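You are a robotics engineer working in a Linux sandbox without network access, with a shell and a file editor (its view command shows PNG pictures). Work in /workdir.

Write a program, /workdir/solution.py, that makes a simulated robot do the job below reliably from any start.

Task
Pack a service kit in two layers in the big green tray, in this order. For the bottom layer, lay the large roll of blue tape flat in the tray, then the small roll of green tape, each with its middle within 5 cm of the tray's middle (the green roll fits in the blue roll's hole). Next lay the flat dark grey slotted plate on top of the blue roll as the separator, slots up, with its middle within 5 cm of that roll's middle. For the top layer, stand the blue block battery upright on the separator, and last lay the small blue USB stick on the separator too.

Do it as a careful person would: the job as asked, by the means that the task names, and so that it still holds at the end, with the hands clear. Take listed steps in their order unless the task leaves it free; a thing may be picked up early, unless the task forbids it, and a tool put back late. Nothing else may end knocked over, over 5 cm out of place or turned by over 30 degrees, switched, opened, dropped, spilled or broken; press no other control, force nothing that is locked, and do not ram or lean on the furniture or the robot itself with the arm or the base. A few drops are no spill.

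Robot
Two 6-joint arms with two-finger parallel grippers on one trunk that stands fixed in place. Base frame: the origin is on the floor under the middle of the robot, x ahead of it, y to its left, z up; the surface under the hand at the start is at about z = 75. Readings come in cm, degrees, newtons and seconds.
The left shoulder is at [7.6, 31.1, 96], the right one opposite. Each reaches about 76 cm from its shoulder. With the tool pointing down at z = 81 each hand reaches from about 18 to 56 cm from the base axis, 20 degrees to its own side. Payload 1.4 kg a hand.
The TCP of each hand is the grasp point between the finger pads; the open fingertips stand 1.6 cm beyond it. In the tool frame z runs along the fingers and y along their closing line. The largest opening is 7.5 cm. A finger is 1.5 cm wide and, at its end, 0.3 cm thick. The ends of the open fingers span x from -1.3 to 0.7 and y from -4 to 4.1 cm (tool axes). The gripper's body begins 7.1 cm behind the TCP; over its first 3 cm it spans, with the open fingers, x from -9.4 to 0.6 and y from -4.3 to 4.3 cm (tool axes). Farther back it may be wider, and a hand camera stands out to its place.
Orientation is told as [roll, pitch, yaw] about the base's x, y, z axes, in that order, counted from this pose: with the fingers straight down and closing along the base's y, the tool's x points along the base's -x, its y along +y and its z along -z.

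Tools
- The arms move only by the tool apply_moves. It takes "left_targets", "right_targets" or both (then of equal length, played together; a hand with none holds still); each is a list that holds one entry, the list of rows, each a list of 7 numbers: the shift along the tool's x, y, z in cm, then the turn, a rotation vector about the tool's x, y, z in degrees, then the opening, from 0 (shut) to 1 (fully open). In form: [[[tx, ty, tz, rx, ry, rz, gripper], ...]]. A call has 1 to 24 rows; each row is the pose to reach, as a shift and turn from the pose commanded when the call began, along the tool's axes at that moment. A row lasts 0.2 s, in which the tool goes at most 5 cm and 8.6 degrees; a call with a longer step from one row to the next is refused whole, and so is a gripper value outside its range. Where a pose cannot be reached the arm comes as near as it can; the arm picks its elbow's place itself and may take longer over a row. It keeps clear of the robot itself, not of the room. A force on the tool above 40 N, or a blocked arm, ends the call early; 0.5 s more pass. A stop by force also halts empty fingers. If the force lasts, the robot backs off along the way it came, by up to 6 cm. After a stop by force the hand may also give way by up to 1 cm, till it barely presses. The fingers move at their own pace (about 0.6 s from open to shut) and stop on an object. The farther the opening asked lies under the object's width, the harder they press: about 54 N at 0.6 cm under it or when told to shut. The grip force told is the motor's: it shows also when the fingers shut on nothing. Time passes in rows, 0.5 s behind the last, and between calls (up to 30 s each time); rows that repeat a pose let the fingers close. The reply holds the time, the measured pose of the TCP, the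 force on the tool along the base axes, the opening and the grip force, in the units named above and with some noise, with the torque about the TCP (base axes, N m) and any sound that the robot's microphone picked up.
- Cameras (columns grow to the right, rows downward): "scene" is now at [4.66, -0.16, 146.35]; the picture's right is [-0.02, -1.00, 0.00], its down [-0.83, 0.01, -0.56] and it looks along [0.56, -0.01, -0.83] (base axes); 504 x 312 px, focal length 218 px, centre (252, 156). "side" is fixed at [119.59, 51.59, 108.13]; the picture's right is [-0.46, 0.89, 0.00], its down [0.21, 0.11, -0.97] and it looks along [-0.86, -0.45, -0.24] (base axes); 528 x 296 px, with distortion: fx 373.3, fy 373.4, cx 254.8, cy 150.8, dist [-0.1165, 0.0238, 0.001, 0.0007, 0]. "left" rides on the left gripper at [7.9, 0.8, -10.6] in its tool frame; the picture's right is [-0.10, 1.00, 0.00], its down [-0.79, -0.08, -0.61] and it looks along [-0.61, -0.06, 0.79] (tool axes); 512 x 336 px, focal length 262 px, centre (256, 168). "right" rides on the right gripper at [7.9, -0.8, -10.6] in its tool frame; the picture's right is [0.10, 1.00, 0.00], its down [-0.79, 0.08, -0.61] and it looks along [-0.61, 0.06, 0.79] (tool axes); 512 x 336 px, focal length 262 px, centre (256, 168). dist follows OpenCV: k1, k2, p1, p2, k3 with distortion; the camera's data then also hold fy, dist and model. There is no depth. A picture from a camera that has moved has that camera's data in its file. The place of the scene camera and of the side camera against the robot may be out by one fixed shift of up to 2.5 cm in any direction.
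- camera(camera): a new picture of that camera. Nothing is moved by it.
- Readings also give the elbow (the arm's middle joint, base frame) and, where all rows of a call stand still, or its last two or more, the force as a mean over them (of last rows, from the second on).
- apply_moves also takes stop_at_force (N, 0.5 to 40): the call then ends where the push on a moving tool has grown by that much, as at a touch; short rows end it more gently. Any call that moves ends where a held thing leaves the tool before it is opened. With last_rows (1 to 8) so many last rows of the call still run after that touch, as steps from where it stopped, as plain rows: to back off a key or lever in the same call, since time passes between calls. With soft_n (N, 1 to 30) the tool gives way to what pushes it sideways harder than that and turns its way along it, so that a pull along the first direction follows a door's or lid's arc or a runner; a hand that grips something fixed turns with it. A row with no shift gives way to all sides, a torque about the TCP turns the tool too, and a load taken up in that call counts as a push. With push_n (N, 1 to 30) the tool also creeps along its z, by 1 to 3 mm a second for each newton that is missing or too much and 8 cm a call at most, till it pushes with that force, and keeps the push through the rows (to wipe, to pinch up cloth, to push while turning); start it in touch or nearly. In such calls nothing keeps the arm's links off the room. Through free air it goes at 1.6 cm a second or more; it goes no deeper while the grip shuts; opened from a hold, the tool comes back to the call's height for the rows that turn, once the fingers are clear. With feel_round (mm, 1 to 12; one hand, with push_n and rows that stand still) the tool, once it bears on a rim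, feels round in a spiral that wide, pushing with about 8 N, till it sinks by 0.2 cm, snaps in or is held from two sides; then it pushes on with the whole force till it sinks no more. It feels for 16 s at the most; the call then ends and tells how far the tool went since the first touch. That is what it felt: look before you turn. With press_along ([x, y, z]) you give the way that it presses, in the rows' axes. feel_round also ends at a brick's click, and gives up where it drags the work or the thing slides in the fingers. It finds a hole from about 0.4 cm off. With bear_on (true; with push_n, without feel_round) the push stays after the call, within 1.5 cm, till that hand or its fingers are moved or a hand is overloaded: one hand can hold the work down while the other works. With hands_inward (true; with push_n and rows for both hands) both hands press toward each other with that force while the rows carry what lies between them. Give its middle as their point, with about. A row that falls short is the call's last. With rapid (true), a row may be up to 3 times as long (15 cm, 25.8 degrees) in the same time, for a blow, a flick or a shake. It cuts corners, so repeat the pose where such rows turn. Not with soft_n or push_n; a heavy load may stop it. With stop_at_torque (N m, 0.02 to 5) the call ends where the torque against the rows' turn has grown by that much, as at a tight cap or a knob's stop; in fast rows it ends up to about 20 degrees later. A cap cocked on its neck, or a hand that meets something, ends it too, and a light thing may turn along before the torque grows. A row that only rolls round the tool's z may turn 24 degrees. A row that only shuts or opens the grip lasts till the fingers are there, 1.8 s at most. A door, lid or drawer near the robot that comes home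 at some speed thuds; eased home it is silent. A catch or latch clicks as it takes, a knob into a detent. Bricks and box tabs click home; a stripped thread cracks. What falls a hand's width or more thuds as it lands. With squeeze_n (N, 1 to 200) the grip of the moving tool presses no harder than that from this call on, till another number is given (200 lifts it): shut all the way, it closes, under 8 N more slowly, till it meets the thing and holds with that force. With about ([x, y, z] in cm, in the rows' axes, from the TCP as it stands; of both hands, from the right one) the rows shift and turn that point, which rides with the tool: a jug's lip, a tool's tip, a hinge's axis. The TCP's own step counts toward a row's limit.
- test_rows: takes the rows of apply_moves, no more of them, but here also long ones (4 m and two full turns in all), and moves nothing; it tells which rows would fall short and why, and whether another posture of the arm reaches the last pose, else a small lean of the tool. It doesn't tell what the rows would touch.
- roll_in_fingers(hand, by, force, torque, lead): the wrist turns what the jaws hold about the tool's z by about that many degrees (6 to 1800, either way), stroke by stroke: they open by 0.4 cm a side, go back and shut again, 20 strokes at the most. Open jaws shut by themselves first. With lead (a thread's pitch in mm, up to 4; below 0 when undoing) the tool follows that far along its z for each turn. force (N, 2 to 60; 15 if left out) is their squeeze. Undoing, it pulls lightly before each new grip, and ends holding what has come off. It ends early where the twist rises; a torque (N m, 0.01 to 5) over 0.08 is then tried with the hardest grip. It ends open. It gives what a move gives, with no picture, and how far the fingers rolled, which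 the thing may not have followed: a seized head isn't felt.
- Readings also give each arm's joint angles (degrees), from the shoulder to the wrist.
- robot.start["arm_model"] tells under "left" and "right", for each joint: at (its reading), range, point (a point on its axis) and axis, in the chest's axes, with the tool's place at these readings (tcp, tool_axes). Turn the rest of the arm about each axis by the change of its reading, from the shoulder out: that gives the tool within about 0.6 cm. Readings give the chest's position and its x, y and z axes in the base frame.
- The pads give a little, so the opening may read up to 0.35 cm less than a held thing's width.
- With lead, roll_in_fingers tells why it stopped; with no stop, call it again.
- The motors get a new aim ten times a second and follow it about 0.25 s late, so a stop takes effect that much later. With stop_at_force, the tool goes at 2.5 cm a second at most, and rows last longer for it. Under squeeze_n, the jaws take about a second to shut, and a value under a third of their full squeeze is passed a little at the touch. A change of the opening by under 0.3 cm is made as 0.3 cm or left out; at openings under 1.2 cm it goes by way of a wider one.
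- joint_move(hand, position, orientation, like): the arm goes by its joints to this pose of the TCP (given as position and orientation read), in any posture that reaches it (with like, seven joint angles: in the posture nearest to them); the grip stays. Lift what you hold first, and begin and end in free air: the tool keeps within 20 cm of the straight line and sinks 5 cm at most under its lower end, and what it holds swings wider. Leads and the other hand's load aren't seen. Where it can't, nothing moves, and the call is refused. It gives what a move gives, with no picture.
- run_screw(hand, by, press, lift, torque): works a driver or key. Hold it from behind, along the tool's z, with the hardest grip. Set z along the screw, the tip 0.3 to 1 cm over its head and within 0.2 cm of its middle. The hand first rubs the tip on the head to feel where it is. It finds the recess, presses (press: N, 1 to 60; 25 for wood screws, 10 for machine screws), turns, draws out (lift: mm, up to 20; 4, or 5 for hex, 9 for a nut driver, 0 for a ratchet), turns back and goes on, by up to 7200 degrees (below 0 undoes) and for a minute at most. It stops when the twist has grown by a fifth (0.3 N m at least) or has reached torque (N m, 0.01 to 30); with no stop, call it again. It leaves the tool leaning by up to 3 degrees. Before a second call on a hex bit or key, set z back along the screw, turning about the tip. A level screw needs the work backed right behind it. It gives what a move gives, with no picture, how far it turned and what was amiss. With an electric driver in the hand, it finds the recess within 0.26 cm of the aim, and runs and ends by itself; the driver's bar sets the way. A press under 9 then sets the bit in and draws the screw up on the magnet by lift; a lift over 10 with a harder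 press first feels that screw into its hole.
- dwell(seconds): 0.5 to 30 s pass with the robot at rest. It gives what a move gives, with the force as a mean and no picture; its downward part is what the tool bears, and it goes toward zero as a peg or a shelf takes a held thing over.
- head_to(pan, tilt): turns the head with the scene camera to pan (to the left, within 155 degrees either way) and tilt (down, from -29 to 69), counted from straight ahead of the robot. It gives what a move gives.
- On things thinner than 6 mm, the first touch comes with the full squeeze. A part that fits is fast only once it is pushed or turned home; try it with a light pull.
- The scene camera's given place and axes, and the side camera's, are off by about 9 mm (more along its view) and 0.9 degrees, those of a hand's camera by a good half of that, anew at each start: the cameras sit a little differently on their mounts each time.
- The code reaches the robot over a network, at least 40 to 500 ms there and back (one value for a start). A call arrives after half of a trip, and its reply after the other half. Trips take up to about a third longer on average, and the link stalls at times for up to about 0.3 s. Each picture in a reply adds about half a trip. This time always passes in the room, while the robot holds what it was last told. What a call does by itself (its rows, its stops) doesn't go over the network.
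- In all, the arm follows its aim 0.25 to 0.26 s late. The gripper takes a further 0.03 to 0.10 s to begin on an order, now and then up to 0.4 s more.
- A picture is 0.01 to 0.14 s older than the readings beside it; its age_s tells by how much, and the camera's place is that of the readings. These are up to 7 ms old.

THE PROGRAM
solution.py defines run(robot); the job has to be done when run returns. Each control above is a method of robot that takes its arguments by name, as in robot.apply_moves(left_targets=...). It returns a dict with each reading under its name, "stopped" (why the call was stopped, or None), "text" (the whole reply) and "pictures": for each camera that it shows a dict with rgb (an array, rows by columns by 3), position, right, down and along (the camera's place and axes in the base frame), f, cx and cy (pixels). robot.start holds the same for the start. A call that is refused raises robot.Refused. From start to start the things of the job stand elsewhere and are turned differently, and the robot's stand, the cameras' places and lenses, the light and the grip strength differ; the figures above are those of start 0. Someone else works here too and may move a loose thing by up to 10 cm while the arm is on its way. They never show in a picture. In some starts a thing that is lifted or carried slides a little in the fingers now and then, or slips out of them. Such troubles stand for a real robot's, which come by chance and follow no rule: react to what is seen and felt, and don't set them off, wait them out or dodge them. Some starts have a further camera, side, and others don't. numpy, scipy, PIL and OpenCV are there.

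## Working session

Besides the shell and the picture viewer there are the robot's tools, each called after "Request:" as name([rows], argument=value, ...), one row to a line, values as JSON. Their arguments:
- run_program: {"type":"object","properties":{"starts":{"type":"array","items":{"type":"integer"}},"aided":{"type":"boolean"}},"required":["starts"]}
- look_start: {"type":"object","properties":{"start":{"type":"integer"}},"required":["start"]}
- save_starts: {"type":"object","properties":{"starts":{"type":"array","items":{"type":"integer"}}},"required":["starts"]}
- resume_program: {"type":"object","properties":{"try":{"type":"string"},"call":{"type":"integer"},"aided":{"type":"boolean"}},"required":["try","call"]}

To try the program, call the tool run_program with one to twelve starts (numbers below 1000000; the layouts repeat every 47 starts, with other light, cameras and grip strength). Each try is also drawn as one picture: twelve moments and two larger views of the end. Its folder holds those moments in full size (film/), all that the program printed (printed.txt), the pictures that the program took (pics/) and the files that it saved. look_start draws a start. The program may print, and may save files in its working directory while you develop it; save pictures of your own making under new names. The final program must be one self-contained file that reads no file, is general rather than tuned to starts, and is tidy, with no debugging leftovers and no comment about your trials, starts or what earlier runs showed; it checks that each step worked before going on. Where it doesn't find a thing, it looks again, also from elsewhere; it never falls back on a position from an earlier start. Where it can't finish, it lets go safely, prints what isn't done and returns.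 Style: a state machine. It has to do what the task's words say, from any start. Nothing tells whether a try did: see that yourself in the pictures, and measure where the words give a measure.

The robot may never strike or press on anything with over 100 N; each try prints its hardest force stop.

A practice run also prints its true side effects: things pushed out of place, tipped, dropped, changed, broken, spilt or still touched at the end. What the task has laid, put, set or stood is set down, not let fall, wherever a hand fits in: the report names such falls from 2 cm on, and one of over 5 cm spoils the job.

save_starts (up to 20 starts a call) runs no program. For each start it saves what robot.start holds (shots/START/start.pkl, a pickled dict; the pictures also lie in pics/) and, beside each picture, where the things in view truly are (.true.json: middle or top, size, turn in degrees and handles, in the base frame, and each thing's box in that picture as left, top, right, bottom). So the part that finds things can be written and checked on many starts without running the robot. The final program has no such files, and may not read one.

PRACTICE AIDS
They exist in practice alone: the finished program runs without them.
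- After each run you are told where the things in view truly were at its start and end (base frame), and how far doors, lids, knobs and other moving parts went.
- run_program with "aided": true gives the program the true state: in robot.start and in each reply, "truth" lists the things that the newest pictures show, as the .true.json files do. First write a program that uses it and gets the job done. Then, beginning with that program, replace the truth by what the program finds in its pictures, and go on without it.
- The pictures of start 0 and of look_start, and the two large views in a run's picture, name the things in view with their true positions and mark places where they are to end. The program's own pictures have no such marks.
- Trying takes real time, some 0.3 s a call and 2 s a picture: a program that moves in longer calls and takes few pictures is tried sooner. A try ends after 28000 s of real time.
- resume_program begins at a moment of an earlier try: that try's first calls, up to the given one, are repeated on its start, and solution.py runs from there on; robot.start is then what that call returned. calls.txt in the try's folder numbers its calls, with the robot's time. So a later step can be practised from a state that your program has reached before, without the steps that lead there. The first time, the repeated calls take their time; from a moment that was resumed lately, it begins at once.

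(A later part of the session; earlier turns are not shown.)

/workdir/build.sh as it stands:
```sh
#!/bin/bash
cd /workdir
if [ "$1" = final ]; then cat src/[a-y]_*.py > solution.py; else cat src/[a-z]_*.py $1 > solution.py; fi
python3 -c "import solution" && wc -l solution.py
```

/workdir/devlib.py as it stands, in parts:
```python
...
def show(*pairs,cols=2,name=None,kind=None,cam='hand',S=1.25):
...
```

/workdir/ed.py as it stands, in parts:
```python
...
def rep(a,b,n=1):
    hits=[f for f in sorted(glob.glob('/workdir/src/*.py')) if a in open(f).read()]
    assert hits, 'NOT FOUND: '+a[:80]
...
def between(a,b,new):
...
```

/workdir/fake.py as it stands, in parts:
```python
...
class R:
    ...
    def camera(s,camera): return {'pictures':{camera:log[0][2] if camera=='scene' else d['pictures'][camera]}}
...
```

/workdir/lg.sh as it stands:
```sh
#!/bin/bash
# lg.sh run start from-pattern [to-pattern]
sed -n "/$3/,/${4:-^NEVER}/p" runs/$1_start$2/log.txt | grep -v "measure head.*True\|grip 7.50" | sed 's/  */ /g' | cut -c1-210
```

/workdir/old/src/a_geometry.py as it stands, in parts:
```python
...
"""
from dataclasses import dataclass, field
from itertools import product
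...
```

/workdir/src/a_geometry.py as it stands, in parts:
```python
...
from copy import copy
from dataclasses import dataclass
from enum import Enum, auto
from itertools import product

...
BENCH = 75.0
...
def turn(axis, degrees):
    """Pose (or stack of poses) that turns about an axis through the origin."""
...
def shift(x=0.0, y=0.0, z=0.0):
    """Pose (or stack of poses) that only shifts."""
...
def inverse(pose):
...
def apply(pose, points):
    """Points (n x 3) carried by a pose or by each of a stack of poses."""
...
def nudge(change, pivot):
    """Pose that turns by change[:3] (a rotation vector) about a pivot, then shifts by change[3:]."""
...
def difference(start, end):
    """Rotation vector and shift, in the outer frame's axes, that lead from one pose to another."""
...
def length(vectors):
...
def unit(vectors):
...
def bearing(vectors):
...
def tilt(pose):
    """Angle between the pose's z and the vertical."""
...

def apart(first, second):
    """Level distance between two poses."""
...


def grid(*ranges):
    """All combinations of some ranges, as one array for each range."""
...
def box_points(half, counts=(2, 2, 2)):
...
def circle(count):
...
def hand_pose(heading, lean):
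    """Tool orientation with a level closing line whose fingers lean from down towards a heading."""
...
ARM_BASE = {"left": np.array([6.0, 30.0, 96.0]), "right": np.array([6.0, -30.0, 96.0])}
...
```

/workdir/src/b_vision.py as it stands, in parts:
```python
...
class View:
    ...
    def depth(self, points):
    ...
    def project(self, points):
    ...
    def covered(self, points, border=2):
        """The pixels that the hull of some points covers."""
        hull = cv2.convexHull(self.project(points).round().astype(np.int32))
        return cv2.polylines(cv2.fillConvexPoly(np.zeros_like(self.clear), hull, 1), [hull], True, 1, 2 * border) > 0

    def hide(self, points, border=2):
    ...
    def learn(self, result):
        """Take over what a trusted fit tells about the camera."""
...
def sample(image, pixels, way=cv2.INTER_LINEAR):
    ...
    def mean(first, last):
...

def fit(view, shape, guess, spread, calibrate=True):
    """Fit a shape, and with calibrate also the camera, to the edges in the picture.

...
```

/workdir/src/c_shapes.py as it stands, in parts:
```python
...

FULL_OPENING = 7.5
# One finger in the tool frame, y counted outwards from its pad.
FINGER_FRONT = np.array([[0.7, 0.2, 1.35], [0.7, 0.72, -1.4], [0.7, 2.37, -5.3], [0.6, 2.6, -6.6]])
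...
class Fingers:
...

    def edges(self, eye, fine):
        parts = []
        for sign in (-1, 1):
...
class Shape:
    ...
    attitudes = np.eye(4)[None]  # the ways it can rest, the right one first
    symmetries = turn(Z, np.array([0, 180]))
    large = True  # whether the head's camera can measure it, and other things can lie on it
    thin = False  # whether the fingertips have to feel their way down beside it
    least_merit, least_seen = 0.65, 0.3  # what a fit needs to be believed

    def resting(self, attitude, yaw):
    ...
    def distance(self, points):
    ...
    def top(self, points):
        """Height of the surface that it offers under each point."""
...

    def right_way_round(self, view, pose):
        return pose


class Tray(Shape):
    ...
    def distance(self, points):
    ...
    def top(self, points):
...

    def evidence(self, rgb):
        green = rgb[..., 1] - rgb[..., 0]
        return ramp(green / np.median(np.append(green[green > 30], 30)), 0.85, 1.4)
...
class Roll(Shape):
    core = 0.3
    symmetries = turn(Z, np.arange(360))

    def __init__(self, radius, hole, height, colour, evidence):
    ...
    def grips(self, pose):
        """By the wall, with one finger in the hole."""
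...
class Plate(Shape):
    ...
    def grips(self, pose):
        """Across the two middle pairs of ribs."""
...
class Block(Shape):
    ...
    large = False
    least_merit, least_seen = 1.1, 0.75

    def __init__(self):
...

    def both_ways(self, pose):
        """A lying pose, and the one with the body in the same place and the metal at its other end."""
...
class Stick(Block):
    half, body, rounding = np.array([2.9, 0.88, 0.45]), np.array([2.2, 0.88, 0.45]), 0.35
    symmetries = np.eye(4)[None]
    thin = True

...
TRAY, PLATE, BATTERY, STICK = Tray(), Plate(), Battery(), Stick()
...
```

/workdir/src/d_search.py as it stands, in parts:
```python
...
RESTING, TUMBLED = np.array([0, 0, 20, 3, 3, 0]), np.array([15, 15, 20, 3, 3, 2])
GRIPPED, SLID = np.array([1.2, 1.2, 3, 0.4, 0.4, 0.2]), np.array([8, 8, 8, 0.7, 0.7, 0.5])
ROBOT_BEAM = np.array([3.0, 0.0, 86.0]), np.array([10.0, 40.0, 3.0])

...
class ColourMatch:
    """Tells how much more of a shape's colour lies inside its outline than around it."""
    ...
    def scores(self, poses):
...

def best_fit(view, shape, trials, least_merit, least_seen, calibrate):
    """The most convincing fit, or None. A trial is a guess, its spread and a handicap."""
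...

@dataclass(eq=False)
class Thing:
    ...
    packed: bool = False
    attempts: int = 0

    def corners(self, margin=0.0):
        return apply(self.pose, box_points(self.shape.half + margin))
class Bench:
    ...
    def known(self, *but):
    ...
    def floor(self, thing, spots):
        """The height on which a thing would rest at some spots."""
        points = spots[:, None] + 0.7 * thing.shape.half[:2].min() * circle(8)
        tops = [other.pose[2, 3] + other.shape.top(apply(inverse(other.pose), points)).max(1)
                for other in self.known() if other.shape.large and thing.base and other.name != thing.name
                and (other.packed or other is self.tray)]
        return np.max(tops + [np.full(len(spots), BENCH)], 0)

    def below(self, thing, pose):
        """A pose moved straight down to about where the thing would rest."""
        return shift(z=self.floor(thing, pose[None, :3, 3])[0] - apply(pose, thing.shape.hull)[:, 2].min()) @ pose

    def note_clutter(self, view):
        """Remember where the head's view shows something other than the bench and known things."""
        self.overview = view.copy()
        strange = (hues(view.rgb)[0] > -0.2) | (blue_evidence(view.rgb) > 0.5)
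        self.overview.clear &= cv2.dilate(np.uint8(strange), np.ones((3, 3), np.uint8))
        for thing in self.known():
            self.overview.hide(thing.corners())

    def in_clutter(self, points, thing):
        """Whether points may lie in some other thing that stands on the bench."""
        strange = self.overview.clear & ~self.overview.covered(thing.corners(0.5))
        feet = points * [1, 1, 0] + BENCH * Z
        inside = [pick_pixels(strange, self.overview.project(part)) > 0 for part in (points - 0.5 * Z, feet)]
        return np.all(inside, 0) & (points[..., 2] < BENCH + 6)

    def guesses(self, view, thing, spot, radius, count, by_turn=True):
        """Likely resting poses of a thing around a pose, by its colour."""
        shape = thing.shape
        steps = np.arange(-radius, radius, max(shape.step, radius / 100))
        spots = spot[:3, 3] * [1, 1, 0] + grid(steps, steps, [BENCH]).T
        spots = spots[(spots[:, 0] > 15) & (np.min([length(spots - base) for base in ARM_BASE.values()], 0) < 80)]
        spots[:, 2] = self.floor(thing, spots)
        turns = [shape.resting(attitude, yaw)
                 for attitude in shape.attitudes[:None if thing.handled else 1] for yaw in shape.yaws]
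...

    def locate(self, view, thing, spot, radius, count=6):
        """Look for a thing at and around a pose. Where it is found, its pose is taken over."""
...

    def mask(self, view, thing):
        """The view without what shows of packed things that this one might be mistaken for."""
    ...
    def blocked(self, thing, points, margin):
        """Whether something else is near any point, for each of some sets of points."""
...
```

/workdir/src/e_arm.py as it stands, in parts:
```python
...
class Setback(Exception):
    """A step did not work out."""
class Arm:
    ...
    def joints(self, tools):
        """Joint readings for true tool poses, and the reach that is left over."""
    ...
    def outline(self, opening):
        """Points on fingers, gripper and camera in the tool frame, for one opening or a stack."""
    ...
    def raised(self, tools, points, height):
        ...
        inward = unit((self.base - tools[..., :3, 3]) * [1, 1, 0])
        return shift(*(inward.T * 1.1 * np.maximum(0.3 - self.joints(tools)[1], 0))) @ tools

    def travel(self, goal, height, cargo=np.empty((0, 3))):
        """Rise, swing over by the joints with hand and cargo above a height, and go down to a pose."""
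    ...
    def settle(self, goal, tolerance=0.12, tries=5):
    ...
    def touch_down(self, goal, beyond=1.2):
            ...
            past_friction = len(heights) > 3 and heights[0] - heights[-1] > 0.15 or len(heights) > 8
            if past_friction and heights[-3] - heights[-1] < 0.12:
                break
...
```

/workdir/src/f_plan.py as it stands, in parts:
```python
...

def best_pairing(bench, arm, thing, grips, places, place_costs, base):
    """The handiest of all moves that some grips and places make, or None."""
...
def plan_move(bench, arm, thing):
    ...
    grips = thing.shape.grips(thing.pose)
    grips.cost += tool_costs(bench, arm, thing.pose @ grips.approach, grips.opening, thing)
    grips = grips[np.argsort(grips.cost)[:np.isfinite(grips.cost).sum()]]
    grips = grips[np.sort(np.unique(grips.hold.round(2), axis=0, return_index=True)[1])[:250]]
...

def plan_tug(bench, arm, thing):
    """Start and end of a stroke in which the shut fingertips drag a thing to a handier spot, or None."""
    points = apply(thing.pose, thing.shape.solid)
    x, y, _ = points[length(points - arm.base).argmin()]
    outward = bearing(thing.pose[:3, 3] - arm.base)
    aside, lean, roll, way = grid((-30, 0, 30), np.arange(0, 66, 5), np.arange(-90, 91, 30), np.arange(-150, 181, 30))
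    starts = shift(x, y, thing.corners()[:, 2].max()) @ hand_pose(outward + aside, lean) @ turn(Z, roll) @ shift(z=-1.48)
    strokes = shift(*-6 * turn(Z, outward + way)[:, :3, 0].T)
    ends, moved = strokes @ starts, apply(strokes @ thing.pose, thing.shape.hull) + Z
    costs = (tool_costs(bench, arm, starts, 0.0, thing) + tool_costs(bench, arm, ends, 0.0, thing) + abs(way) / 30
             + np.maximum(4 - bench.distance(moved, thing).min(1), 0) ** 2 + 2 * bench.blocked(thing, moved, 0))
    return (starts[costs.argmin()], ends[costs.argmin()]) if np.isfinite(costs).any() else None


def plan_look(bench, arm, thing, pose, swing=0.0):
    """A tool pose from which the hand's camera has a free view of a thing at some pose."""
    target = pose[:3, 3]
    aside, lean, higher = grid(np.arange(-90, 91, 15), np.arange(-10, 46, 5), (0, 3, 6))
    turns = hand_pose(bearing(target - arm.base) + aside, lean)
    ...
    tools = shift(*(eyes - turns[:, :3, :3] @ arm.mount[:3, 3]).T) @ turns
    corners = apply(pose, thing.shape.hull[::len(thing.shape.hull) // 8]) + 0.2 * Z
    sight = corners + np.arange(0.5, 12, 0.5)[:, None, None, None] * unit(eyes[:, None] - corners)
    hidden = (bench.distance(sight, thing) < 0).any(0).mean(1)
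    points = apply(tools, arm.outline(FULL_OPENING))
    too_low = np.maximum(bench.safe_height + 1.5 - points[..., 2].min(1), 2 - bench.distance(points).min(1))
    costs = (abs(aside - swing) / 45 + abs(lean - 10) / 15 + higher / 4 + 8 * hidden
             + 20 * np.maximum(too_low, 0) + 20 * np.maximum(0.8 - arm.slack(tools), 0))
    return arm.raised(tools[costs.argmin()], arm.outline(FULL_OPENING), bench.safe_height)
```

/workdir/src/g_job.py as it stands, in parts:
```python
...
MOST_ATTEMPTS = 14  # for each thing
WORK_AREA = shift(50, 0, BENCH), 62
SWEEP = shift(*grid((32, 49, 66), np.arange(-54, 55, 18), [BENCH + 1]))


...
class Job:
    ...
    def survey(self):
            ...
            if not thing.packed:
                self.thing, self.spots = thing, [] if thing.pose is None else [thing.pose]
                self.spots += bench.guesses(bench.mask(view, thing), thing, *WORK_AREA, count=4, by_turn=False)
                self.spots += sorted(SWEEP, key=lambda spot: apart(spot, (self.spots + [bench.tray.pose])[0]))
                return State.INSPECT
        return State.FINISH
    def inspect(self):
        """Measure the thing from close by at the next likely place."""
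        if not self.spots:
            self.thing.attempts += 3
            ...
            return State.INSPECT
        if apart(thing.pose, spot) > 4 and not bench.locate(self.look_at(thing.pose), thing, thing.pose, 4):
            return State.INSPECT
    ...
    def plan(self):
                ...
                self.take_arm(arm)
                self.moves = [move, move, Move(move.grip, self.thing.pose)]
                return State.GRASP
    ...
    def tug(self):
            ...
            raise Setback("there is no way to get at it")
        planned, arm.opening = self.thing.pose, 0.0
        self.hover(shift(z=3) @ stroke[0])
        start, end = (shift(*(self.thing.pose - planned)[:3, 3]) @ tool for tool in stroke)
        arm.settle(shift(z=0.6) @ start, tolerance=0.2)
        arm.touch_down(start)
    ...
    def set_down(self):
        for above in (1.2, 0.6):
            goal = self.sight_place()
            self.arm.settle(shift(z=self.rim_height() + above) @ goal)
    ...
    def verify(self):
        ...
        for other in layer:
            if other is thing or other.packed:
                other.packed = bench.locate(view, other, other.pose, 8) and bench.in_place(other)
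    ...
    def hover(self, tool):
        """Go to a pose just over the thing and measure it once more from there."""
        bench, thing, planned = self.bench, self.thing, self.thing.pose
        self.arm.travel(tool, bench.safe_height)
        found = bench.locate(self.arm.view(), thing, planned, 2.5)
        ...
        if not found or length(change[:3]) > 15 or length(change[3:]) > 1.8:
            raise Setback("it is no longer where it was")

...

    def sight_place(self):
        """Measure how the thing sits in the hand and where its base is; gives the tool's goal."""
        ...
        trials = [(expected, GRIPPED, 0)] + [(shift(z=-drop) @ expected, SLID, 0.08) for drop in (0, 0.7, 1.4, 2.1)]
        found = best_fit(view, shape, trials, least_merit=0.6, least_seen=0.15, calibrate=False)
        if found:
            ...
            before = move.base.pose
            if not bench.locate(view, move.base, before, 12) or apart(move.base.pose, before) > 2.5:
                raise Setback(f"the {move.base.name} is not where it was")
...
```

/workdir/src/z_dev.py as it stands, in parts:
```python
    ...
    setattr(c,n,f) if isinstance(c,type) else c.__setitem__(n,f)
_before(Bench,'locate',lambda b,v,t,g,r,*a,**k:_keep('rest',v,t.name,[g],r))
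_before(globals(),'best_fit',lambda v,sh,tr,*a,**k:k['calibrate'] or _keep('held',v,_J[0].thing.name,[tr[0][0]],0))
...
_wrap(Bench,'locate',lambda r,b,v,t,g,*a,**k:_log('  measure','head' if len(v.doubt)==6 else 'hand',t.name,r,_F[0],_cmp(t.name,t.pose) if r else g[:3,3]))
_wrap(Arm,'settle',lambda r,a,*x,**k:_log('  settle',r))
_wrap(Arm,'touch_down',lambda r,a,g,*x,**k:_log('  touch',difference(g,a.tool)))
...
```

```bash
cd /workdir && cp -r src old/src_009 && cat > /tmp/e.py <<'E'
import sys; sys.path.insert(0,'/workdir')
from ed import *
rep("from itertools import product","from itertools import product, takewhile")
rep("from dataclasses import dataclass","from dataclasses import dataclass, field")
# levelling
rep('''def apart(first, second):''','''def upright_axis(pose):
    """The one of a pose's own axes, with its sign, that points up the most."""
    axis = np.eye(3)[abs(pose[2, :3]).argmax()]
    return axis * np.sign(axis @ pose[2, :3])


def levelled(pose):
    """A pose turned so that its most upright axis is vertical."""
    rotation, _ = Rotation.align_vectors([Z], [pose[:3, :3] @ upright_axis(pose)])
    return nudge(np.r_[rotation.as_rotvec(degrees=True), 0, 0, 0], pose[:3, 3]) @ pose


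def apart(first, second):''')
# hull of points in front of the camera only
rep('''        hull = cv2.convexHull(self.project(points).round().astype(np.int32))
        return cv2.polylines(cv2.fillConvexPoly(np.zeros_like(self.clear), hull, 1), [hull], True, 1, 2 * border) > 0
''','''        mask, pixels = np.zeros_like(self.clear), self.project(points[self.depth(points) > 0.5])
        if len(pixels):
            hull = cv2.convexHull(pixels.round().astype(np.int32))
            cv2.polylines(cv2.fillConvexPoly(mask, hull, 1), [hull], True, 1, 2 * border)
        return mask > 0
''')
# likenesses
rep('''    symmetries = turn(Z, np.array([0, 180]))
''','')
rep('''    least_merit, least_seen = 0.65, 0.3  # what a fit needs to be believed
''','''    standard = LENIENT  # what a fit needs to be believed
''')
rep('''    def right_way_round(self, view, pose):
        return pose
''','''    def likenesses(self, pose):
        """The poses in which it has the same outline."""
        return pose @ turn(Z, np.array([0, 180]))

    def right_way_round(self, view, pose):
        return pose
''')
rep('''    symmetries = turn(Z, np.arange(360))
''','')
rep('''    def edges(self, eye, fine):
        out = circle(48)''','''    def likenesses(self, pose):
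        return pose @ turn(Z, np.arange(360))

    def edges(self, eye, fine):
        out = circle(48)''')
rep('''    least_merit, least_seen = 1.1, 0.75
''','''    standard = STRICT
''')
between('''    def both_ways(self, pose):''','''    def edges(self''','''    def likenesses(self, pose):
        return pose @ shift(*self.middle) @ turn(upright_axis(pose), np.array([0, 180])) @ shift(*-self.middle)

''')
rep('both_ways','likenesses',0)
rep('''    symmetries = np.eye(4)[None]
''','')
rep('''def fit(view, shape, guess''','''@dataclass(frozen=True)
class Standard:
    """The least that a fit has to show. Its merit counts the colours as well as the edges."""
    support: float
    seen: float
    merit: float


STRICT, LENIENT, IN_HAND = Standard(0.82, 0.75, 1.1), Standard(0.65, 0.3, 0.65), Standard(0.65, 0.15, 0.6)


def fit(view, shape, guess''')
between('def best_fit(','@dataclass(eq=False)','''def best_fit(view, shape, trials, standard, calibrate):
    """The most convincing fit, or None. A trial is a guess, its spread and a handicap."""
    colour, best, best_merit = ColourMatch(view, shape), None, standard.merit
    for guess, spread, handicap in trials:
        result = fit(view, shape, guess, spread, calibrate)
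        surprise = result.errors @ inverse(view.doubt) @ result.errors
        merit = result.support + colour.scores(result.pose[None])[0] / 2 - surprise / 100 - handicap
        if merit > best_merit and result.support > standard.support and result.seen > standard.seen:
            best, best_merit = result, merit
    return best


''')
rep("best_fit(view, shape, trials, least_merit=0.6, least_seen=0.15, calibrate=False)","best_fit(view, shape, trials, IN_HAND, calibrate=False)")
rep('''    attempts: int = 0
''','''    attempts: int = 0
    tried: list = field(default_factory=list)  # the tool poses with which it was to be gripped
''')
rep('''        tops = [other.pose[2, 3] + other.shape.top(apply(inverse(other.pose), points)).max(1)
                for other in self.known() if other.shape.large and thing.base and other.name != thing.name
                and (other.packed or other is self.tray)]
''','''        tops = [other.pose[2, 3] + other.shape.top(apply(inverse(other.pose), points)).max(1)
                for other in takewhile(lambda lower: lower.name != thing.name, [self.tray] + self.kit)
                if other.shape.large and (other.packed or other is self.tray)]
''')
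between('''    def below(self''','''    def note_clutter''','''    def below(self, thing, pose):
        """A pose levelled and moved straight down to where the thing would rest."""
        pose = levelled(pose)
        return shift(z=self.floor(thing, pose[None, :3, 3])[0] - apply(pose, thing.shape.hull)[:, 2].min()) @ pose

    def hidden(self, thing, poses, eyes):
        """The share of a thing that other things hide, for some poses of it or some points of view."""
        corners = apply(poses, thing.shape.hull[::len(thing.shape.hull) // 8]) + 0.2 * Z
        sight = corners + np.arange(0.5, 12, 0.5)[:, None, None, None] * unit(eyes[..., None, :] - corners)
        return (self.distance(sight, thing) < 0).any(0).mean(1)

    def in_sight(self, view, thing, poses):
        """Whether a thing would be plain to see at each of some poses."""
        pixels = view.project(apply(poses, box_points(thing.shape.half + 2 * (X + Y))))
        return sample(view.clear, pixels, cv2.INTER_NEAREST).all(1) & (self.hidden(thing, poses, view.camera[:3, 3]) == 0)

''')
between('''    def locate(self''','''    def mask(self''','''    def search(self, view, thing, spot, radius, standard, count=6):
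        """The pose of a thing at or around some pose, or None. The view learns from it."""
        shape, masked = thing.shape, self.mask(view, thing)
        guesses = self.guesses(masked, thing, spot, radius, count)
        trials = [(guess, RESTING, 0) for guess in guesses + [self.below(thing, spot)]]
        if thing.handled:
            trials += [(guess, TUMBLED, 0.12) for guess in guesses + [spot]]
        found = best_fit(masked, shape, trials, standard, calibrate=True)
        if not found:
            return None
        view.learn(found)
        poses = shape.likenesses(found.pose)
        return poses[(poses[:, :3, :3] * spot[:3, :3]).sum((1, 2)).argmax()]

    def locate(self, view, thing, spot, radius, count=6):
        """Look for a thing at and around a pose. Where it is found, its pose is taken over."""
        pose = self.search(view, thing, spot, radius, thing.shape.standard, count)
        if pose is not None:
            thing.pose = thing.shape.right_way_round(view, pose)
        return pose is not None

    def confirm(self, view, thing):
        """Measure a thing again by as much of it as is in view. Tells whether it has stayed put."""
        before, into_tray = thing.pose, inverse(self.tray.pose)
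        for wall in TRAY.walls_between(*apply(into_tray, [view.camera[:3, 3], before[:3, 3]])):
            view.hide(apply(self.tray.pose, wall), 4)
        pose = self.search(view, thing, before, 2.5, LENIENT)
        if pose is None:
            return fit(view, thing.shape, before, np.zeros(6), calibrate=False).seen < LENIENT.seen + 0.1
        thing.pose, change = pose, difference(before, pose)
        return length(change[:3]) < 15 and length(change[3:]) < 1.8

''')
rep('''    def evidence(self, rgb):
        green = rgb''','''    def walls_between(self, first, second):
        """Points of each wall that has two points on its different sides."""
        walls = [(sign * out, out @ self.half - self.wall / 2) for out, sign in product((X, Y), (-1, 1))]
        return [box_points(self.half - abs(out) * far, (12, 12, 4)) + out * far
                for out, far in walls if (first @ out > far) != (second @ out > far)]

    def evidence(self, rgb):
        green = rgb''')
between('''        bench, thing, planned = self.bench, self.thing, self.thing.pose
        self.arm.travel(tool''','''            raise Setback("it is no longer''','''        self.arm.travel(tool, self.bench.safe_height)
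        if not self.bench.confirm(self.arm.view(), self.thing):
''')
rep('''    corners = apply(pose, thing.shape.hull[::len(thing.shape.hull) // 8]) + 0.2 * Z
    sight = corners + np.arange(0.5, 12, 0.5)[:, None, None, None] * unit(eyes[:, None] - corners)
    hidden = (bench.distance(sight, thing) < 0).any(0).mean(1)
''','')
rep("8 * hidden\n","8 * bench.hidden(thing, pose, eyes)\n")
# sweep
rep("SWEEP = shift(*grid((32, 49, 66), np.arange(-54, 55, 18), [BENCH + 1]))","SWEEP = shift(*grid(np.arange(24, 77, 4), np.arange(-60, 61, 4), [BENCH]))")
rep('''                self.thing, self.spots = thing, [] if thing.pose is None else [thing.pose]
                self.spots += bench.guesses(bench.mask(view, thing), thing, *WORK_AREA, count=4, by_turn=False)
                self.spots += sorted(SWEEP, key=lambda spot: apart(spot, (self.spots + [bench.tray.pose])[0]))
                return State.INSPECT''','''                self.thing, self.spots = thing, bench.spots(view, thing)
                return State.INSPECT''')
rep('''WORK_AREA = shift(50, 0, BENCH), 62
SWEEP = shift(*grid(np.arange(24, 77, 4), np.arange(-60, 61, 4), [BENCH]))
''','')
rep('''ROBOT_BEAM = np''','''WORK_AREA = shift(50, 0, BENCH), 62
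ROBOT_BEAM = np''')
rep('''        steps = np.arange(-radius, radius, max(shape.step, radius / 100))
        spots = spot[:3, 3] * [1, 1, 0] + grid(steps, steps, [BENCH]).T
        spots = spots[(spots[:, 0] > 15) & (np.min([length(spots - base) for base in ARM_BASE.values()], 0) < 80)]
        spots[:, 2] = self.floor(thing, spots)
''','''        spots = self.lattice(thing, spot, radius, max(shape.step, radius / 100))
''')
rep('''    def guesses(self''','''    def lattice(self, thing, spot, radius, step):
        """Points around a pose and not far from an arm on which a thing may rest."""
        steps = np.arange(-radius, radius, step)
        spots = spot[:3, 3] * [1, 1, 0] + grid(steps, steps, [BENCH]).T
        spots = spots[(spots[:, 0] > 15) & (np.min([length(spots - base) for base in ARM_BASE.values()], 0) < 78)]
        spots[:, 2] = self.floor(thing, spots)
        return spots

    def guesses(self''')
rep('''    def search(self''','''    def spots(self, view, thing):
        """Where to look for a thing: where it was, where its colour shows, where it would be hidden, anywhere."""
        likely = [] if thing.pose is None else [thing.pose]
        last_seen = (likely + [self.tray.pose])[0]
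        likely += self.guesses(self.mask(view, thing), thing, *WORK_AREA, count=4, by_turn=False)
        rest = shift(*self.lattice(thing, *WORK_AREA, step=4).T) @ shift(z=thing.shape.half[2])
        return np.array(likely + list(rest[np.argsort(apart(rest, last_seen) + 30 * self.in_sight(view, thing, rest))]))

    def search(self''')
between('''        if not self.spots:''','''        if apart(thing.pose, spot) > 4''','''        if len(self.spots) == 0:
            self.thing.attempts += 3
            raise Setback("it is not to be found")
        bench, thing, spot, self.spots = self.bench, self.thing, self.spots[0], self.spots[1:]
        self.take_arm(self.arms_near(spot)[0])
        view = self.look_at(spot)
        if not bench.locate(view, thing, spot, 15):
            searched = np.where(bench.in_sight(view, thing, self.spots), 14, 3 + thing.shape.half.max())
            thing.pose, self.spots = None, self.spots[apart(self.spots, spot) > searched]
            return State.INSPECT
''')
rep("np.maximum(0.3 - self.joints(tools)[1], 0)","np.maximum(1 - self.joints(tools)[1], 0)")
rep('''            if past_friction and heights[-3] - heights[-1] < 0.12:''','''            patience = 2 if heights[-1] < goal[2, 3] + 0.5 else 5
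            if past_friction and heights[-patience - 1:][0] - heights[-1] < 0.12:''')
rep('''        for above in (1.2, 0.6):
            goal = self.sight_place()''','''        for above, base_in_view in ((1.2, True), (0.6, False)):
            goal = self.sight_place(base_in_view)''')
rep("def sight_place(self):","def sight_place(self, base_in_view):")
rep('''            if not bench.locate(view, move.base, before, 12) or apart(move.base.pose, before) > 2.5:''','''            found = bench.locate(view, move.base, before, 12)
            if base_in_view and not found or apart(move.base.pose, before) > 2.5:''')
rep('''            if other is thing or other.packed:''','''            if other is thing or other.packed and self.moves[0].base:''')
rep('''    grips.cost += tool_costs(bench, arm, thing.pose @ grips.approach, grips.opening, thing)
''','''    tools = thing.pose @ grips.approach
    grips.cost += tool_costs(bench, arm, tools, grips.opening, thing) + repeat_costs(thing, tools)
''')
rep('''def best_pairing(''','''def repeat_costs(thing, tools):
    """Costs that keep tool poses from being tried on a thing over and over."""
    return sum(1.5 * (abs(tools - tried) < [0.25, 0.25, 0.25, 2.5]).all((1, 2)) for tried in thing.tried)


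def best_pairing(''')
rep('''                self.moves = [move, move,''','''                self.thing.tried.append(self.thing.pose @ move.grip.approach)
                self.moves = [move, move,''')
between('def plan_tug(','def plan_look(','''def plan_tug(bench, arm, thing):
    """Start and end of a stroke in which the shut fingertips drag a thing to a handier spot, or None."""
    outward = bearing(thing.pose[:3, 3] - arm.base)
    aside, lean, roll, way = grid((-30, 0, 30), np.arange(0, 66, 5), np.arange(-90, 91, 30), np.arange(-150, 181, 30))
    behind, solid = turn(Z, outward + way)[:, :3, 0], apply(thing.pose, thing.shape.solid)
    rays = solid[length(solid - arm.base).argmin()] + np.arange(0, 25, 0.2)[:, None, None] * behind
    tips = rays[(thing.shape.distance(apply(inverse(thing.pose), rays)) > 0.9).argmax(0), np.arange(len(way))]
    starts = (shift(*tips.T[:2], thing.corners()[:, 2].min() + 0.5) @ hand_pose(outward + aside, lean) @ turn(Z, roll)
              @ shift(z=-FINGERTIP))
    strokes = shift(*-7 * behind.T)
    ends, moved = strokes @ starts, apply(strokes @ thing.pose, thing.shape.hull) + Z
    costs = (tool_costs(bench, arm, starts, 0.0, thing) + tool_costs(bench, arm, ends, 0.0, thing)
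             + repeat_costs(thing, starts) + abs(way) / 30 + lean / 30
             + np.maximum(4 - bench.distance(moved, thing).min(1), 0) ** 2 + 2 * bench.blocked(thing, moved, 0))
    return (starts[costs.argmin()], ends[costs.argmin()]) if np.isfinite(costs).any() else None


''')
rep("FULL_OPENING = 7.5\n","FULL_OPENING, FINGERTIP = 7.5, 1.48\n")
rep('''        planned, arm.opening = self.thing.pose, 0.0
''','''        planned, arm.opening = self.thing.pose, 0.0
        self.thing.tried.append(stroke[0])
''')
rep("arm.settle(shift(z=0.6) @ start, tolerance=0.2)","arm.settle(shift(z=1) @ start, tolerance=0.2)")
# dev
rep("_before(Bench,'locate',","_before(Bench,'search',")
rep("_wrap(Arm,'settle'","_wrap(Bench,'confirm',lambda r,b,v,t:_log('  confirm',t.name,r,_F[0],_cmp(t.name,t.pose)))\n_wrap(globals(),'plan_tug',lambda r,b,a,t:r and _log('  tug',r[0][:3,3],r[1][:3,3],'lean',float(180-tilt(r[0])),a.joints(r[0])[0]))\n_wrap(Arm,'settle'")
E
python3 /tmp/e.py && cat > exp2.py <<'E'

# only tug the stick
def _run(self):
    b=self.bench; self.park(*self.arms); view=self.find_tray()
    for t in b.kit[:3]: b.locate(view,t,*WORK_AREA)
    b.note_clutter(view)
    for t in (b.plate,b.stick,b.stick,b.stick):
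        self.thing,self.spots=t,b.spots(view,t)
        while self.inspect() is State.INSPECT: pass
        if t is b.stick and len(t.tried)<2:
            try: self.tug()
            except Setback as e: print(e)
    self.park(*self.arms)
Job.run=_run
E
./build.sh exp2.py && cat fake.py | head -40
```

```text
1517 solution.py
# dry run: ideal arm, start pictures only (catches coding errors)
import sys,pickle,os,numpy as np
import solution as S
d=pickle.load(open(f'shots/{sys.argv[1]}/start.pkl','rb'))
log=pickle.load(open(f'runs/004_start{sys.argv[1]}/log.pkl','rb'))
exec(open('devlib.py').read()); tr=truth(int(sys.argv[1])); TR={S._TN[k]:v for k,v in tr.items()}
class R:
    class Refused(Exception): pass
    start=d; st={k:v for k,v in d.items() if k!='pictures'}
    def apply_moves(s,**k):
        for side in MIRROR:
            if side+'_targets' in k:
                rows=np.array(k[side+'_targets'][0]); Ts=[np.eye(4)]+[nudge(np.r_[r[3:6],r[:3]],np.zeros(3)) for r in rows]
                D=np.array([difference(a,b) for a,b in zip(Ts,Ts[1:])]); assert length(D[:,:3]).max()<8.6 and length(D[:,3:]).max()<5,D
                T=_read(s.st,side)@Ts[-1]; s.st[side+'_position']=T[:3,3]; s.st[side+'_orientation']=Rotation.from_matrix((T@DOWN)[:3,:3]).as_euler('xyz',degrees=True)
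                s.st[side+'_grip_width']=rows[-1,6]*7.5 or (float(S._J[0].moves[0].grip.width) if "TUG" not in S._L[-1] else 0)
        return dict(s.st,stopped=None)
    def dwell(s,**k): return dict(s.st,stopped=None)
    def head_to(s,**k): return s.st
    def camera(s,camera): return {'pictures':{camera:log[0][2] if camera=='scene' else d['pictures'][camera]}}
m0=S.Bench.locate
def m(b,v,t,g,*a,**k):
    p=t.pose; c=v.calibration.errors.copy(); m0(b,v,t,g,*a,**k); v.calibration.errors=c; t.pose=p if p is not None else TR[t.name]; return True
S.Bench.locate=m
S.Arm.touch_down=lambda a,g:(a.glide(g),0)[1]
os.chdir('/tmp'); S.run(R()); print(''.join(l for l in open('log.txt') if 'plan' in l or 'PRINT' in l or 'cpu' in l or not l.startswith('[')))
```

Request:
run_program(starts=[4,19,23,3], aided=true)

```text
start 4: the program ran to its end; ended at 97 s after 55 calls; force stops 1, the hardest at 40 N; side effects: block battery tipped; picture: runs/010_start4/film.png
truly, at the start (base frame, cm): masking tape middle [60.9, 39.4, 76.2], turned 88.0 degrees; pass crate top [51.0, 12.0, 75.4], turned 177.0 degrees; insulating tape middle [44.9, 48.3, 75.9], turned 2.0 degrees; memory tray middle [43.7, -30.5, 75.5], turned 163.0 degrees; block battery middle [63.8, -9.7, 77.4], turned -35.0 degrees; usb stick middle [74.5, -9.9, 75.4], turned 97.0 degrees; pass tray middle [51.0, 12.0, 78.5], turned 177.0 degrees
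truly, at the end (base frame, cm): masking tape middle [60.9, 39.4, 76.2], turned 88.0 degrees; pass crate top [51.0, 12.0, 75.4], turned 177.0 degrees; insulating tape middle [44.9, 48.3, 75.9], turned 2.0 degrees; memory tray middle [43.7, -30.5, 75.5], turned 163.0 degrees; block battery middle [61.8, -11.7, 75.9], turned -42.0 degrees; usb stick middle [75.0, -10.2, 75.4], turned 117.0 degrees; bench brush middle [60.0, -33.0, 76.7], turned -90.0 degrees; lot book middle [60.5, -47.0, 75.3], turned -90.0 degrees
1x the right arm   (right hand): the force on the tool passed its limit at  N (the readings a

start 19: the program ran to its end; ended at 65 s after 43 calls; force stops 1, the hardest at 40 N; side effects: none; picture: runs/010_start19/film.png
truly, at the start (base frame, cm): masking tape middle [56.5, 42.2, 76.2], turned -84.0 degrees; pass crate top [57.2, 10.0, 75.4], turned -12.0 degrees; insulating tape middle [39.1, 46.5, 75.9], turned -36.0 degrees; memory tray middle [41.1, -31.3, 75.5], turned 132.0 degrees; block battery middle [54.7, -12.5, 77.4], turned -174.0 degrees; usb stick middle [71.3, -13.5, 75.4], turned 134.0 degrees; pass tray middle [57.2, 10.0, 78.5], turned -12.0 degrees; bench brush middle [65.0, -33.0, 76.7], turned -90.0 degrees
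truly, at the end (base frame, cm): masking tape middle [56.5, 42.2, 76.2], turned -84.0 degrees; pass crate top [57.2, 10.0, 75.4], turned -12.0 degrees; insulating tape middle [39.1, 46.5, 75.9], turned -36.0 degrees; memory tray middle [41.1, -31.3, 75.5], turned 132.0 degrees; block battery middle [54.7, -12.5, 77.4], turned -174.0 degrees; usb stick middle [72.5, -18.5, 75.4], turned 137.0 degrees
1x the right arm   (right hand): the force on the tool passed its limit at  N (the readings a

start 23: the program ran to its end; ended at 634 s after 408 calls; force stops 0; side effects: none; picture: runs/010_start23/film.png
truly, at the start (base frame, cm): masking tape middle [56.6, 38.5, 76.2], turned 90.0 degrees; pass crate top [47.0, 10.0, 75.4], turned -90.0 degrees; insulating tape middle [41.7, 49.9, 75.9], turned -111.0 degrees; memory tray middle [43.8, -27.5, 75.5], turned 94.0 degrees; block battery middle [54.6, -16.6, 77.4], turned -146.0 degrees; usb stick middle [68.1, -6.8, 75.4], turned 150.0 degrees; pass tray middle [47.0, 10.0, 78.5], turned -90.0 degrees
truly, at the end (base frame, cm): masking tape middle [56.6, 38.5, 76.2], turned 90.0 degrees; pass crate top [46.9, 6.4, 75.4], turned -93.0 degrees; insulating tape middle [41.7, 49.9, 75.9], turned -111.0 degrees; memory tray middle [43.8, -27.5, 75.5], turned 94.0 degrees; block battery middle [54.6, -16.6, 77.4], turned -146.0 degrees; usb stick middle [66.6, -10.5, 75.4], turned 154.0 degrees
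CRASH line 748, in in_sight
    return sample(view.clear, pixels, cv2.INTER_NEAREST).all(1) & (self.hidden(thing, poses, view.camera[:3, 3]) == 0)
           ~~~~~~^^^^^^^^^^^^^^^^^^^^^^^^^^^^^^^^^^^^^^^
  File "solution.py", line 232, in sample
    return cv2.remap(image, np.float32(pixels), None, way)
           ~~~~~~~~~^^^^^^^^^^^^^^^^^^^^^^^^^^^^^^^^^^^^^^
cv2.error: OpenCV(4.12.0) /io/opencv/modules/imgproc/src/imgwarp.cpp:1703: error: (-215:Assertion failed) !_map1.empty() in function 'remap'


1x there is no way to get at it

start 3: the program ran to its end; ended at 165 s after 106 calls; force stops 0; side effects: none; picture: runs/010_start3/film.png
truly, at the start (base frame, cm): masking tape middle [63.8, 45.2, 76.2], turned -76.0 degrees; pass crate top [50.1, 4.7, 75.4], turned 12.0 degrees; insulating tape middle [43.4, 34.0, 75.9], turned 26.0 degrees; memory tray middle [39.9, -37.8, 75.5], turned -157.0 degrees; block battery middle [54.1, -35.0, 77.4], turned -93.0 degrees; usb stick middle [75.4, -32.1, 75.4], turned 87.0 degrees; pass tray middle [50.1, 4.7, 78.5], turned 12.0 degrees; bench brush middle [65.0, -38.0, 76.7], turned -90.0 degrees
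truly, at the end (base frame, cm): masking tape middle [63.8, 45.2, 76.2], turned -76.0 degrees; pass crate top [50.1, 4.7, 75.4], turned 12.0 degrees; insulating tape middle [43.4, 34.0, 75.9], turned 26.0 degrees; memory tray middle [39.9, -37.8, 75.5], turned -157.0 degrees; block battery middle [54.1, -35.0, 77.4], turned -93.0 degrees; usb stick middle [63.3, -31.8, 75.4], turned 91.0 degrees; bench brush middle [62.4, -38.2, 76.7], turned -67.0 degrees
truly, parts that move: parts scale tare button slides from 0 (shut) to 2 (open) mm: -0 at the start, -0 to -0 on the way, -0 at the end
```

```bash
cd /workdir && for s in 4 19 3; do echo == $s; ./lg.sh 010 $s "INSPECT USB" | grep -v "INSPECT\|SURVEY\|RECOVER\|head" | head -24; done; echo == 23;  ./lg.sh 010 23 "INSPECT USB" | grep -v "INSPECT\|SURVEY\|RECOVER\|head" | head -30
```

```text
== 4
[11] measure hand USB stick True 1.00/1.0/0.93/1 [ 74.62 -10.56 75.45] yaw 89 tilt 0 ERR [ 0.12 -0.66 0.05] yaw -8 truetilt 0
[14] measure hand USB stick True 1.00/1.0/1.00/1 [ 74.7 -10.32 75.45] yaw 88 tilt 0 ERR [ 0.2 -0.42 0.05] yaw -9 truetilt 0
[14] TUG USB stick
[14] tug [ 75.81 -11.29 76.45] [ 69.08 -13.21 76.45] lean 50.00 [ 12.81 84.79 31.42 16.17 65.91 -113.83]
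[19] confirm USB stick True 1.00/1.0/0.96/0 [ 74.63 -10.1 75.45] yaw 94 tilt 0 ERR [ 0.13 -0.2 0.05] yaw -3 truetilt 0
[24] settle [ 0.08 0.2 -0.28]
[32] touch [ 0.02 -0.94 -0.3 0.31 0.16 1.16]
[39] measure hand USB stick True 1.00/1.0/0.99/0 [ 74.58 -10.55 75.45] yaw 92 tilt 0 ERR [ 0.08 -0.65 0.05] yaw -6 truetilt 0
[42] measure hand USB stick True 1.00/1.0/0.93/0 [ 74.41 -10.23 75.45] yaw 91 tilt 0 ERR [-0.09 -0.33 0.05] yaw -7 truetilt 0
[42] TUG USB stick
[42] tug [74.48 -6.58 76.45] [ 72.8 -13.38 76.45] lean 50.00 [15.71 84.41 33.22 9.41 90.22 89.81]
[46] confirm USB stick True 1.00/0.6/0.52/0 [74.67 -9.18 75.45] yaw 90 tilt 0 ERR [0.17 0.72 0.05] yaw -8 truetilt 0
[49] STOP stopped in row 2 (right hand): the force on the tool passed its limit at 40 N (the readings are from after the stop); the commanded pose is now the measured one [26.06, 42.05, 99.87] [73.66, -5.57, 76
[49] PRINT the right arm stopped: stopped in row 2 (right hand): the force on the tool passed its limit at 40 N (the readings are from after the stop); the commanded pose is now the measured one
[54] measure hand USB stick True 1.00/1.0/0.89/0 [ 74.99 -10.36 75.45] yaw 111 tilt 0 ERR [-0.01 -0.16 0.05] yaw -6 truetilt 0
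[55] cal [0. 0. 0. 0. 0. 0. 0.]
[55] cal [-0.02 0.13 0.12 2.83 -0.48 -0.16 -0.3 ]
[55] final green tray [51.02 11.56 78.5 ] yaw -2 tilt 0 ERR [ 0.02 -0.44 -0. ] yaw -179 truetilt 0
[55] final blue roll [60.66 39.26 76.25] yaw 0 tilt 0 ERR [-0.24 -0.14 0.05] yaw -88 truetilt 0
[55] final green roll [44.5 48.1 75.95] yaw 0 tilt 0 ERR [-0.4 -0.2 0.05] yaw -2 truetilt 0
[55] final slotted plate [ 43.78 -30.95 75.5 ] yaw -22 tilt 0 ERR [ 0.08 -0.45 -0. ] yaw 175 truetilt 0
[55] final USB stick [ 74.99 -10.36 75.45] yaw 111 tilt 0 ERR [-0.01 -0.16 0.05] yaw -6 truetilt 0
[55] cpu 4.01
== 19
[11] measure hand USB stick True 1.00/0.9/0.77/0 [ 72.38 -12.52 75.45] yaw 138 tilt 0 ERR [1.08 0.98 0.05] yaw 4 truetilt 0
[14] measure hand USB stick True 1.00/1.0/0.94/0 [ 72.01 -13.52 75.45] yaw 138 tilt 0 ERR [ 0.71 -0.02 0.05] yaw 4 truetilt 0
[14] TUG USB stick
[14] tug [ 70.74 -11.13 76.55] [ 72.44 -17.92 76.55] lean 45.00 [17.06 72.49 46.63 10.82 91.7 2.26]
[18] confirm USB stick True 0.93/1.0/0.78/1 [ 71.82 -13.33 75.45] yaw 138 tilt 0 ERR [0.52 0.17 0.05] yaw 4 truetilt 0
[19] settle [-0.08 0.07 -0.23]
[26] touch [ 0.16 -0.18 -0.2 0.08 0.02 -0.14]
[32] measure hand USB stick True 1.00/1.0/0.89/0 [ 73.61 -18.58 75.45] yaw 139 tilt 0 ERR [ 1.11 -0.08 0.05] yaw 2 truetilt 0
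[32] TUG USB stick
[32] tug [ 73.81 -17.34 76.55] [ 71.37 -23.9 76.55] lean 45.00 [11.02 79.07 32.58 18.05 90.37 0.22]
[36] confirm USB stick True 0.98/1.0/0.81/0 [ 74.35 -18.23 75.45] yaw 141 tilt 0 ERR [1.85 0.27 0.05] yaw 4 truetilt 0
[37] STOP stopped in row 2 (right hand): the force on the tool passed its limit at 40 N (the readings are from after the stop); the commanded pose is now the measured one [26.0, 42.1, 99.87] [72.49, -17.37, 79.
[37] PRINT the right arm stopped: stopped in row 2 (right hand): the force on the tool passed its limit at 40 N (the readings are from after the stop); the commanded pose is now the measured one
[42] measure hand USB stick True 1.00/1.0/0.87/0 [ 72.93 -18.69 75.45] yaw 139 tilt 0 ERR [ 0.43 -0.19 0.05] yaw 2 truetilt 0
[43] cal [0. 0. 0. 0. 0. 0. 0.]
[43] cal [-0.03 0.16 0.23 4.94 0.94 0.73 -0.34]
[43] final green tray [57.46 9.82 78.5 ] yaw -11 tilt 0 ERR [ 0.26 -0.18 0. ] yaw 1 truetilt 0
[43] final blue roll [56.51 42.12 76.25] yaw 0 tilt 0 ERR [ 0.01 -0.08 0.05] yaw 84 truetilt 0
[43] final green roll [38.98 46.36 75.95] yaw 0 tilt 0 ERR [-0.12 -0.14 0.05] yaw 36 truetilt 0
[43] final slotted plate [ 41.44 -30.99 75.5 ] yaw -45 tilt 0 ERR [ 0.34 0.31 -0. ] yaw -177 truetilt 0
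[43] final USB stick [ 72.93 -18.69 75.45] yaw 139 tilt 0 ERR [ 0.43 -0.19 0.05] yaw 2 truetilt 0
[43] cpu 3.46
== 3
[11] measure hand USB stick False none [ 53.72 -37.2 75.45]
[14] measure hand USB stick True 1.00/1.0/1.00/1 [ 75.59 -31.5 75.45] yaw 90 tilt 0 ERR [0.19 0.6 0.05] yaw 3 truetilt 0
[14] TUG USB stick
[14] tug [ 76.25 -32.21 76.45] [ 69.25 -32.06 76.45] lean 50.00 [ 2.34 84.28 30.49 14.35 94.43 -58.49]
[18] confirm USB stick True 1.00/1.0/1.00/1 [ 75.47 -31.86 75.45] yaw 88 tilt 0 ERR [0.07 0.24 0.05] yaw 1 truetilt 0
[20] settle [-0.01 -0.03 -0.04]
[27] touch [ 0.02 -0.77 0.04 0.11 -0.03 0.17]
[33] measure hand USB stick False none [ 68.47 -31.71 75.45]
[36] measure hand USB stick False none [ 53.72 -37.2 75.45]
[39] measure hand USB stick True 0.83/1.0/0.81/0 [ 69.87 -31.94 75.45] yaw 85 tilt 0 ERR [-0.13 0.56 0.05] yaw 2 truetilt 0
[42] measure hand USB stick True 0.83/1.0/0.74/0 [ 69.88 -31.92 75.45] yaw 86 tilt 0 ERR [-0.12 0.58 0.05] yaw 3 truetilt 0
[42] TUG USB stick
[42] tug [ 70.68 -32.65 76.63] [ 63.69 -32.43 76.63] lean 40.00 [-4.09 72.95 44.14 21.79 90.21 27.13]
[46] confirm USB stick True 0.95/1.0/0.91/0 [ 69.91 -32.33 75.45] yaw 85 tilt 0 ERR [-0.09 0.17 0.05] yaw 2 truetilt 0
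[47] settle [-0. 0.01 0.02]
[58] touch [ 0.06 -3.3 -0.19 0.89 -0.04 -0.31]
[64] measure hand USB stick False none [ 62.91 -32.12 75.45]
[67] measure hand USB stick False none [ 53.72 -37.2 75.45]
[70] measure hand USB stick False none [ 74.18 -34.1 75.45]
[74] measure hand USB stick False none [70.46 45.26 75.45]
[77] measure hand USB stick False none [59.3 44.64 75.45]
[81] measure hand USB stick False none [ 48. -34. 75.45]
[84] measure hand USB stick False none [ 52. -46. 75.45]
[87] measure hand USB stick False none [ 56. -14. 75.45]
== 23
[11] measure hand USB stick False none [ 56.2 -16.12 75.45]
[15] measure hand USB stick False none [53.1 37.2 75.45]
[18] measure hand USB stick False none [36. 10. 75.85]
[21] measure hand USB stick False none [36. 18. 75.85]
[24] measure hand USB stick False none [64. 10. 75.45]
[27] measure hand USB stick False none [32. 2. 75.45]
[30] measure hand USB stick False none [64. 2. 75.45]
[33] measure hand USB stick False none [64. 18. 75.45]
[36] measure hand USB stick False none [36. -6. 75.85]
[40] measure hand USB stick False none [ 48. -10. 75.85]
[44] measure hand USB stick False none [36. 26. 75.85]
[47] measure hand USB stick False none [48. 30. 75.45]
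[50] measure hand USB stick False none [56. 30. 75.45]
[53] measure hand USB stick True 0.88/0.8/0.73/0 [ 79. -19.02 75.45] yaw -90 tilt 0 ERR [ 10.9 -12.22 0.05] yaw 120 truetilt 0
[56] measure hand USB stick False none [ 79. -19.02 75.45]
[59] measure hand USB stick False none [64. 26. 75.45]
[62] measure hand USB stick False none [40. 34. 75.45]
[65] measure hand USB stick True 0.86/1.0/0.64/0 [ 79.84 -20.78 75.45] yaw -81 tilt 0 ERR [ 11.74 -13.98 0.05] yaw 129 truetilt 0
[68] measure hand USB stick True 0.86/1.0/0.50/0 [ 75.81 -17.23 75.45] yaw -100 tilt 0 ERR [ 7.71 -10.43 0.05] yaw 110 truetilt 0
[68] TUG USB stick
[68] PRINT there is no way to get at it
[73] measure hand USB stick True 1.00/1.0/1.00/0 [69.88 -7.15 75.45] yaw -31 tilt 0 ERR [ 1.78 -0.35 0.05] yaw 179 truetilt 0
[76] measure hand USB stick True 1.00/1.0/1.00/0 [68.37 -6.96 75.45] yaw 149 tilt 0 ERR [ 0.27 -0.16 0.05] yaw -1 truetilt 0
[76] TUG USB stick
[76] tug [68.33 -5.72 76.55] [ 67.14 -12.62 76.55] lean 45.00 [18.93 81.44 30.96 23.83 88.5 29.21]
[80] confirm USB stick True none [68.37 -6.96 75.45] yaw 149 tilt 0 ERR [ 0.27 -0.16 0.05] yaw -1 truetilt 0
[85] settle [-0. -0.07 0.34]
[95] touch [ 0.64 -1.3 0.09 0.28 0.15 0.29]
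[101] measure hand USB stick False none [ 67.19 -13.86 75.45]
[104] measure hand USB stick False none [ 56.2 -16.12 75.45]
```

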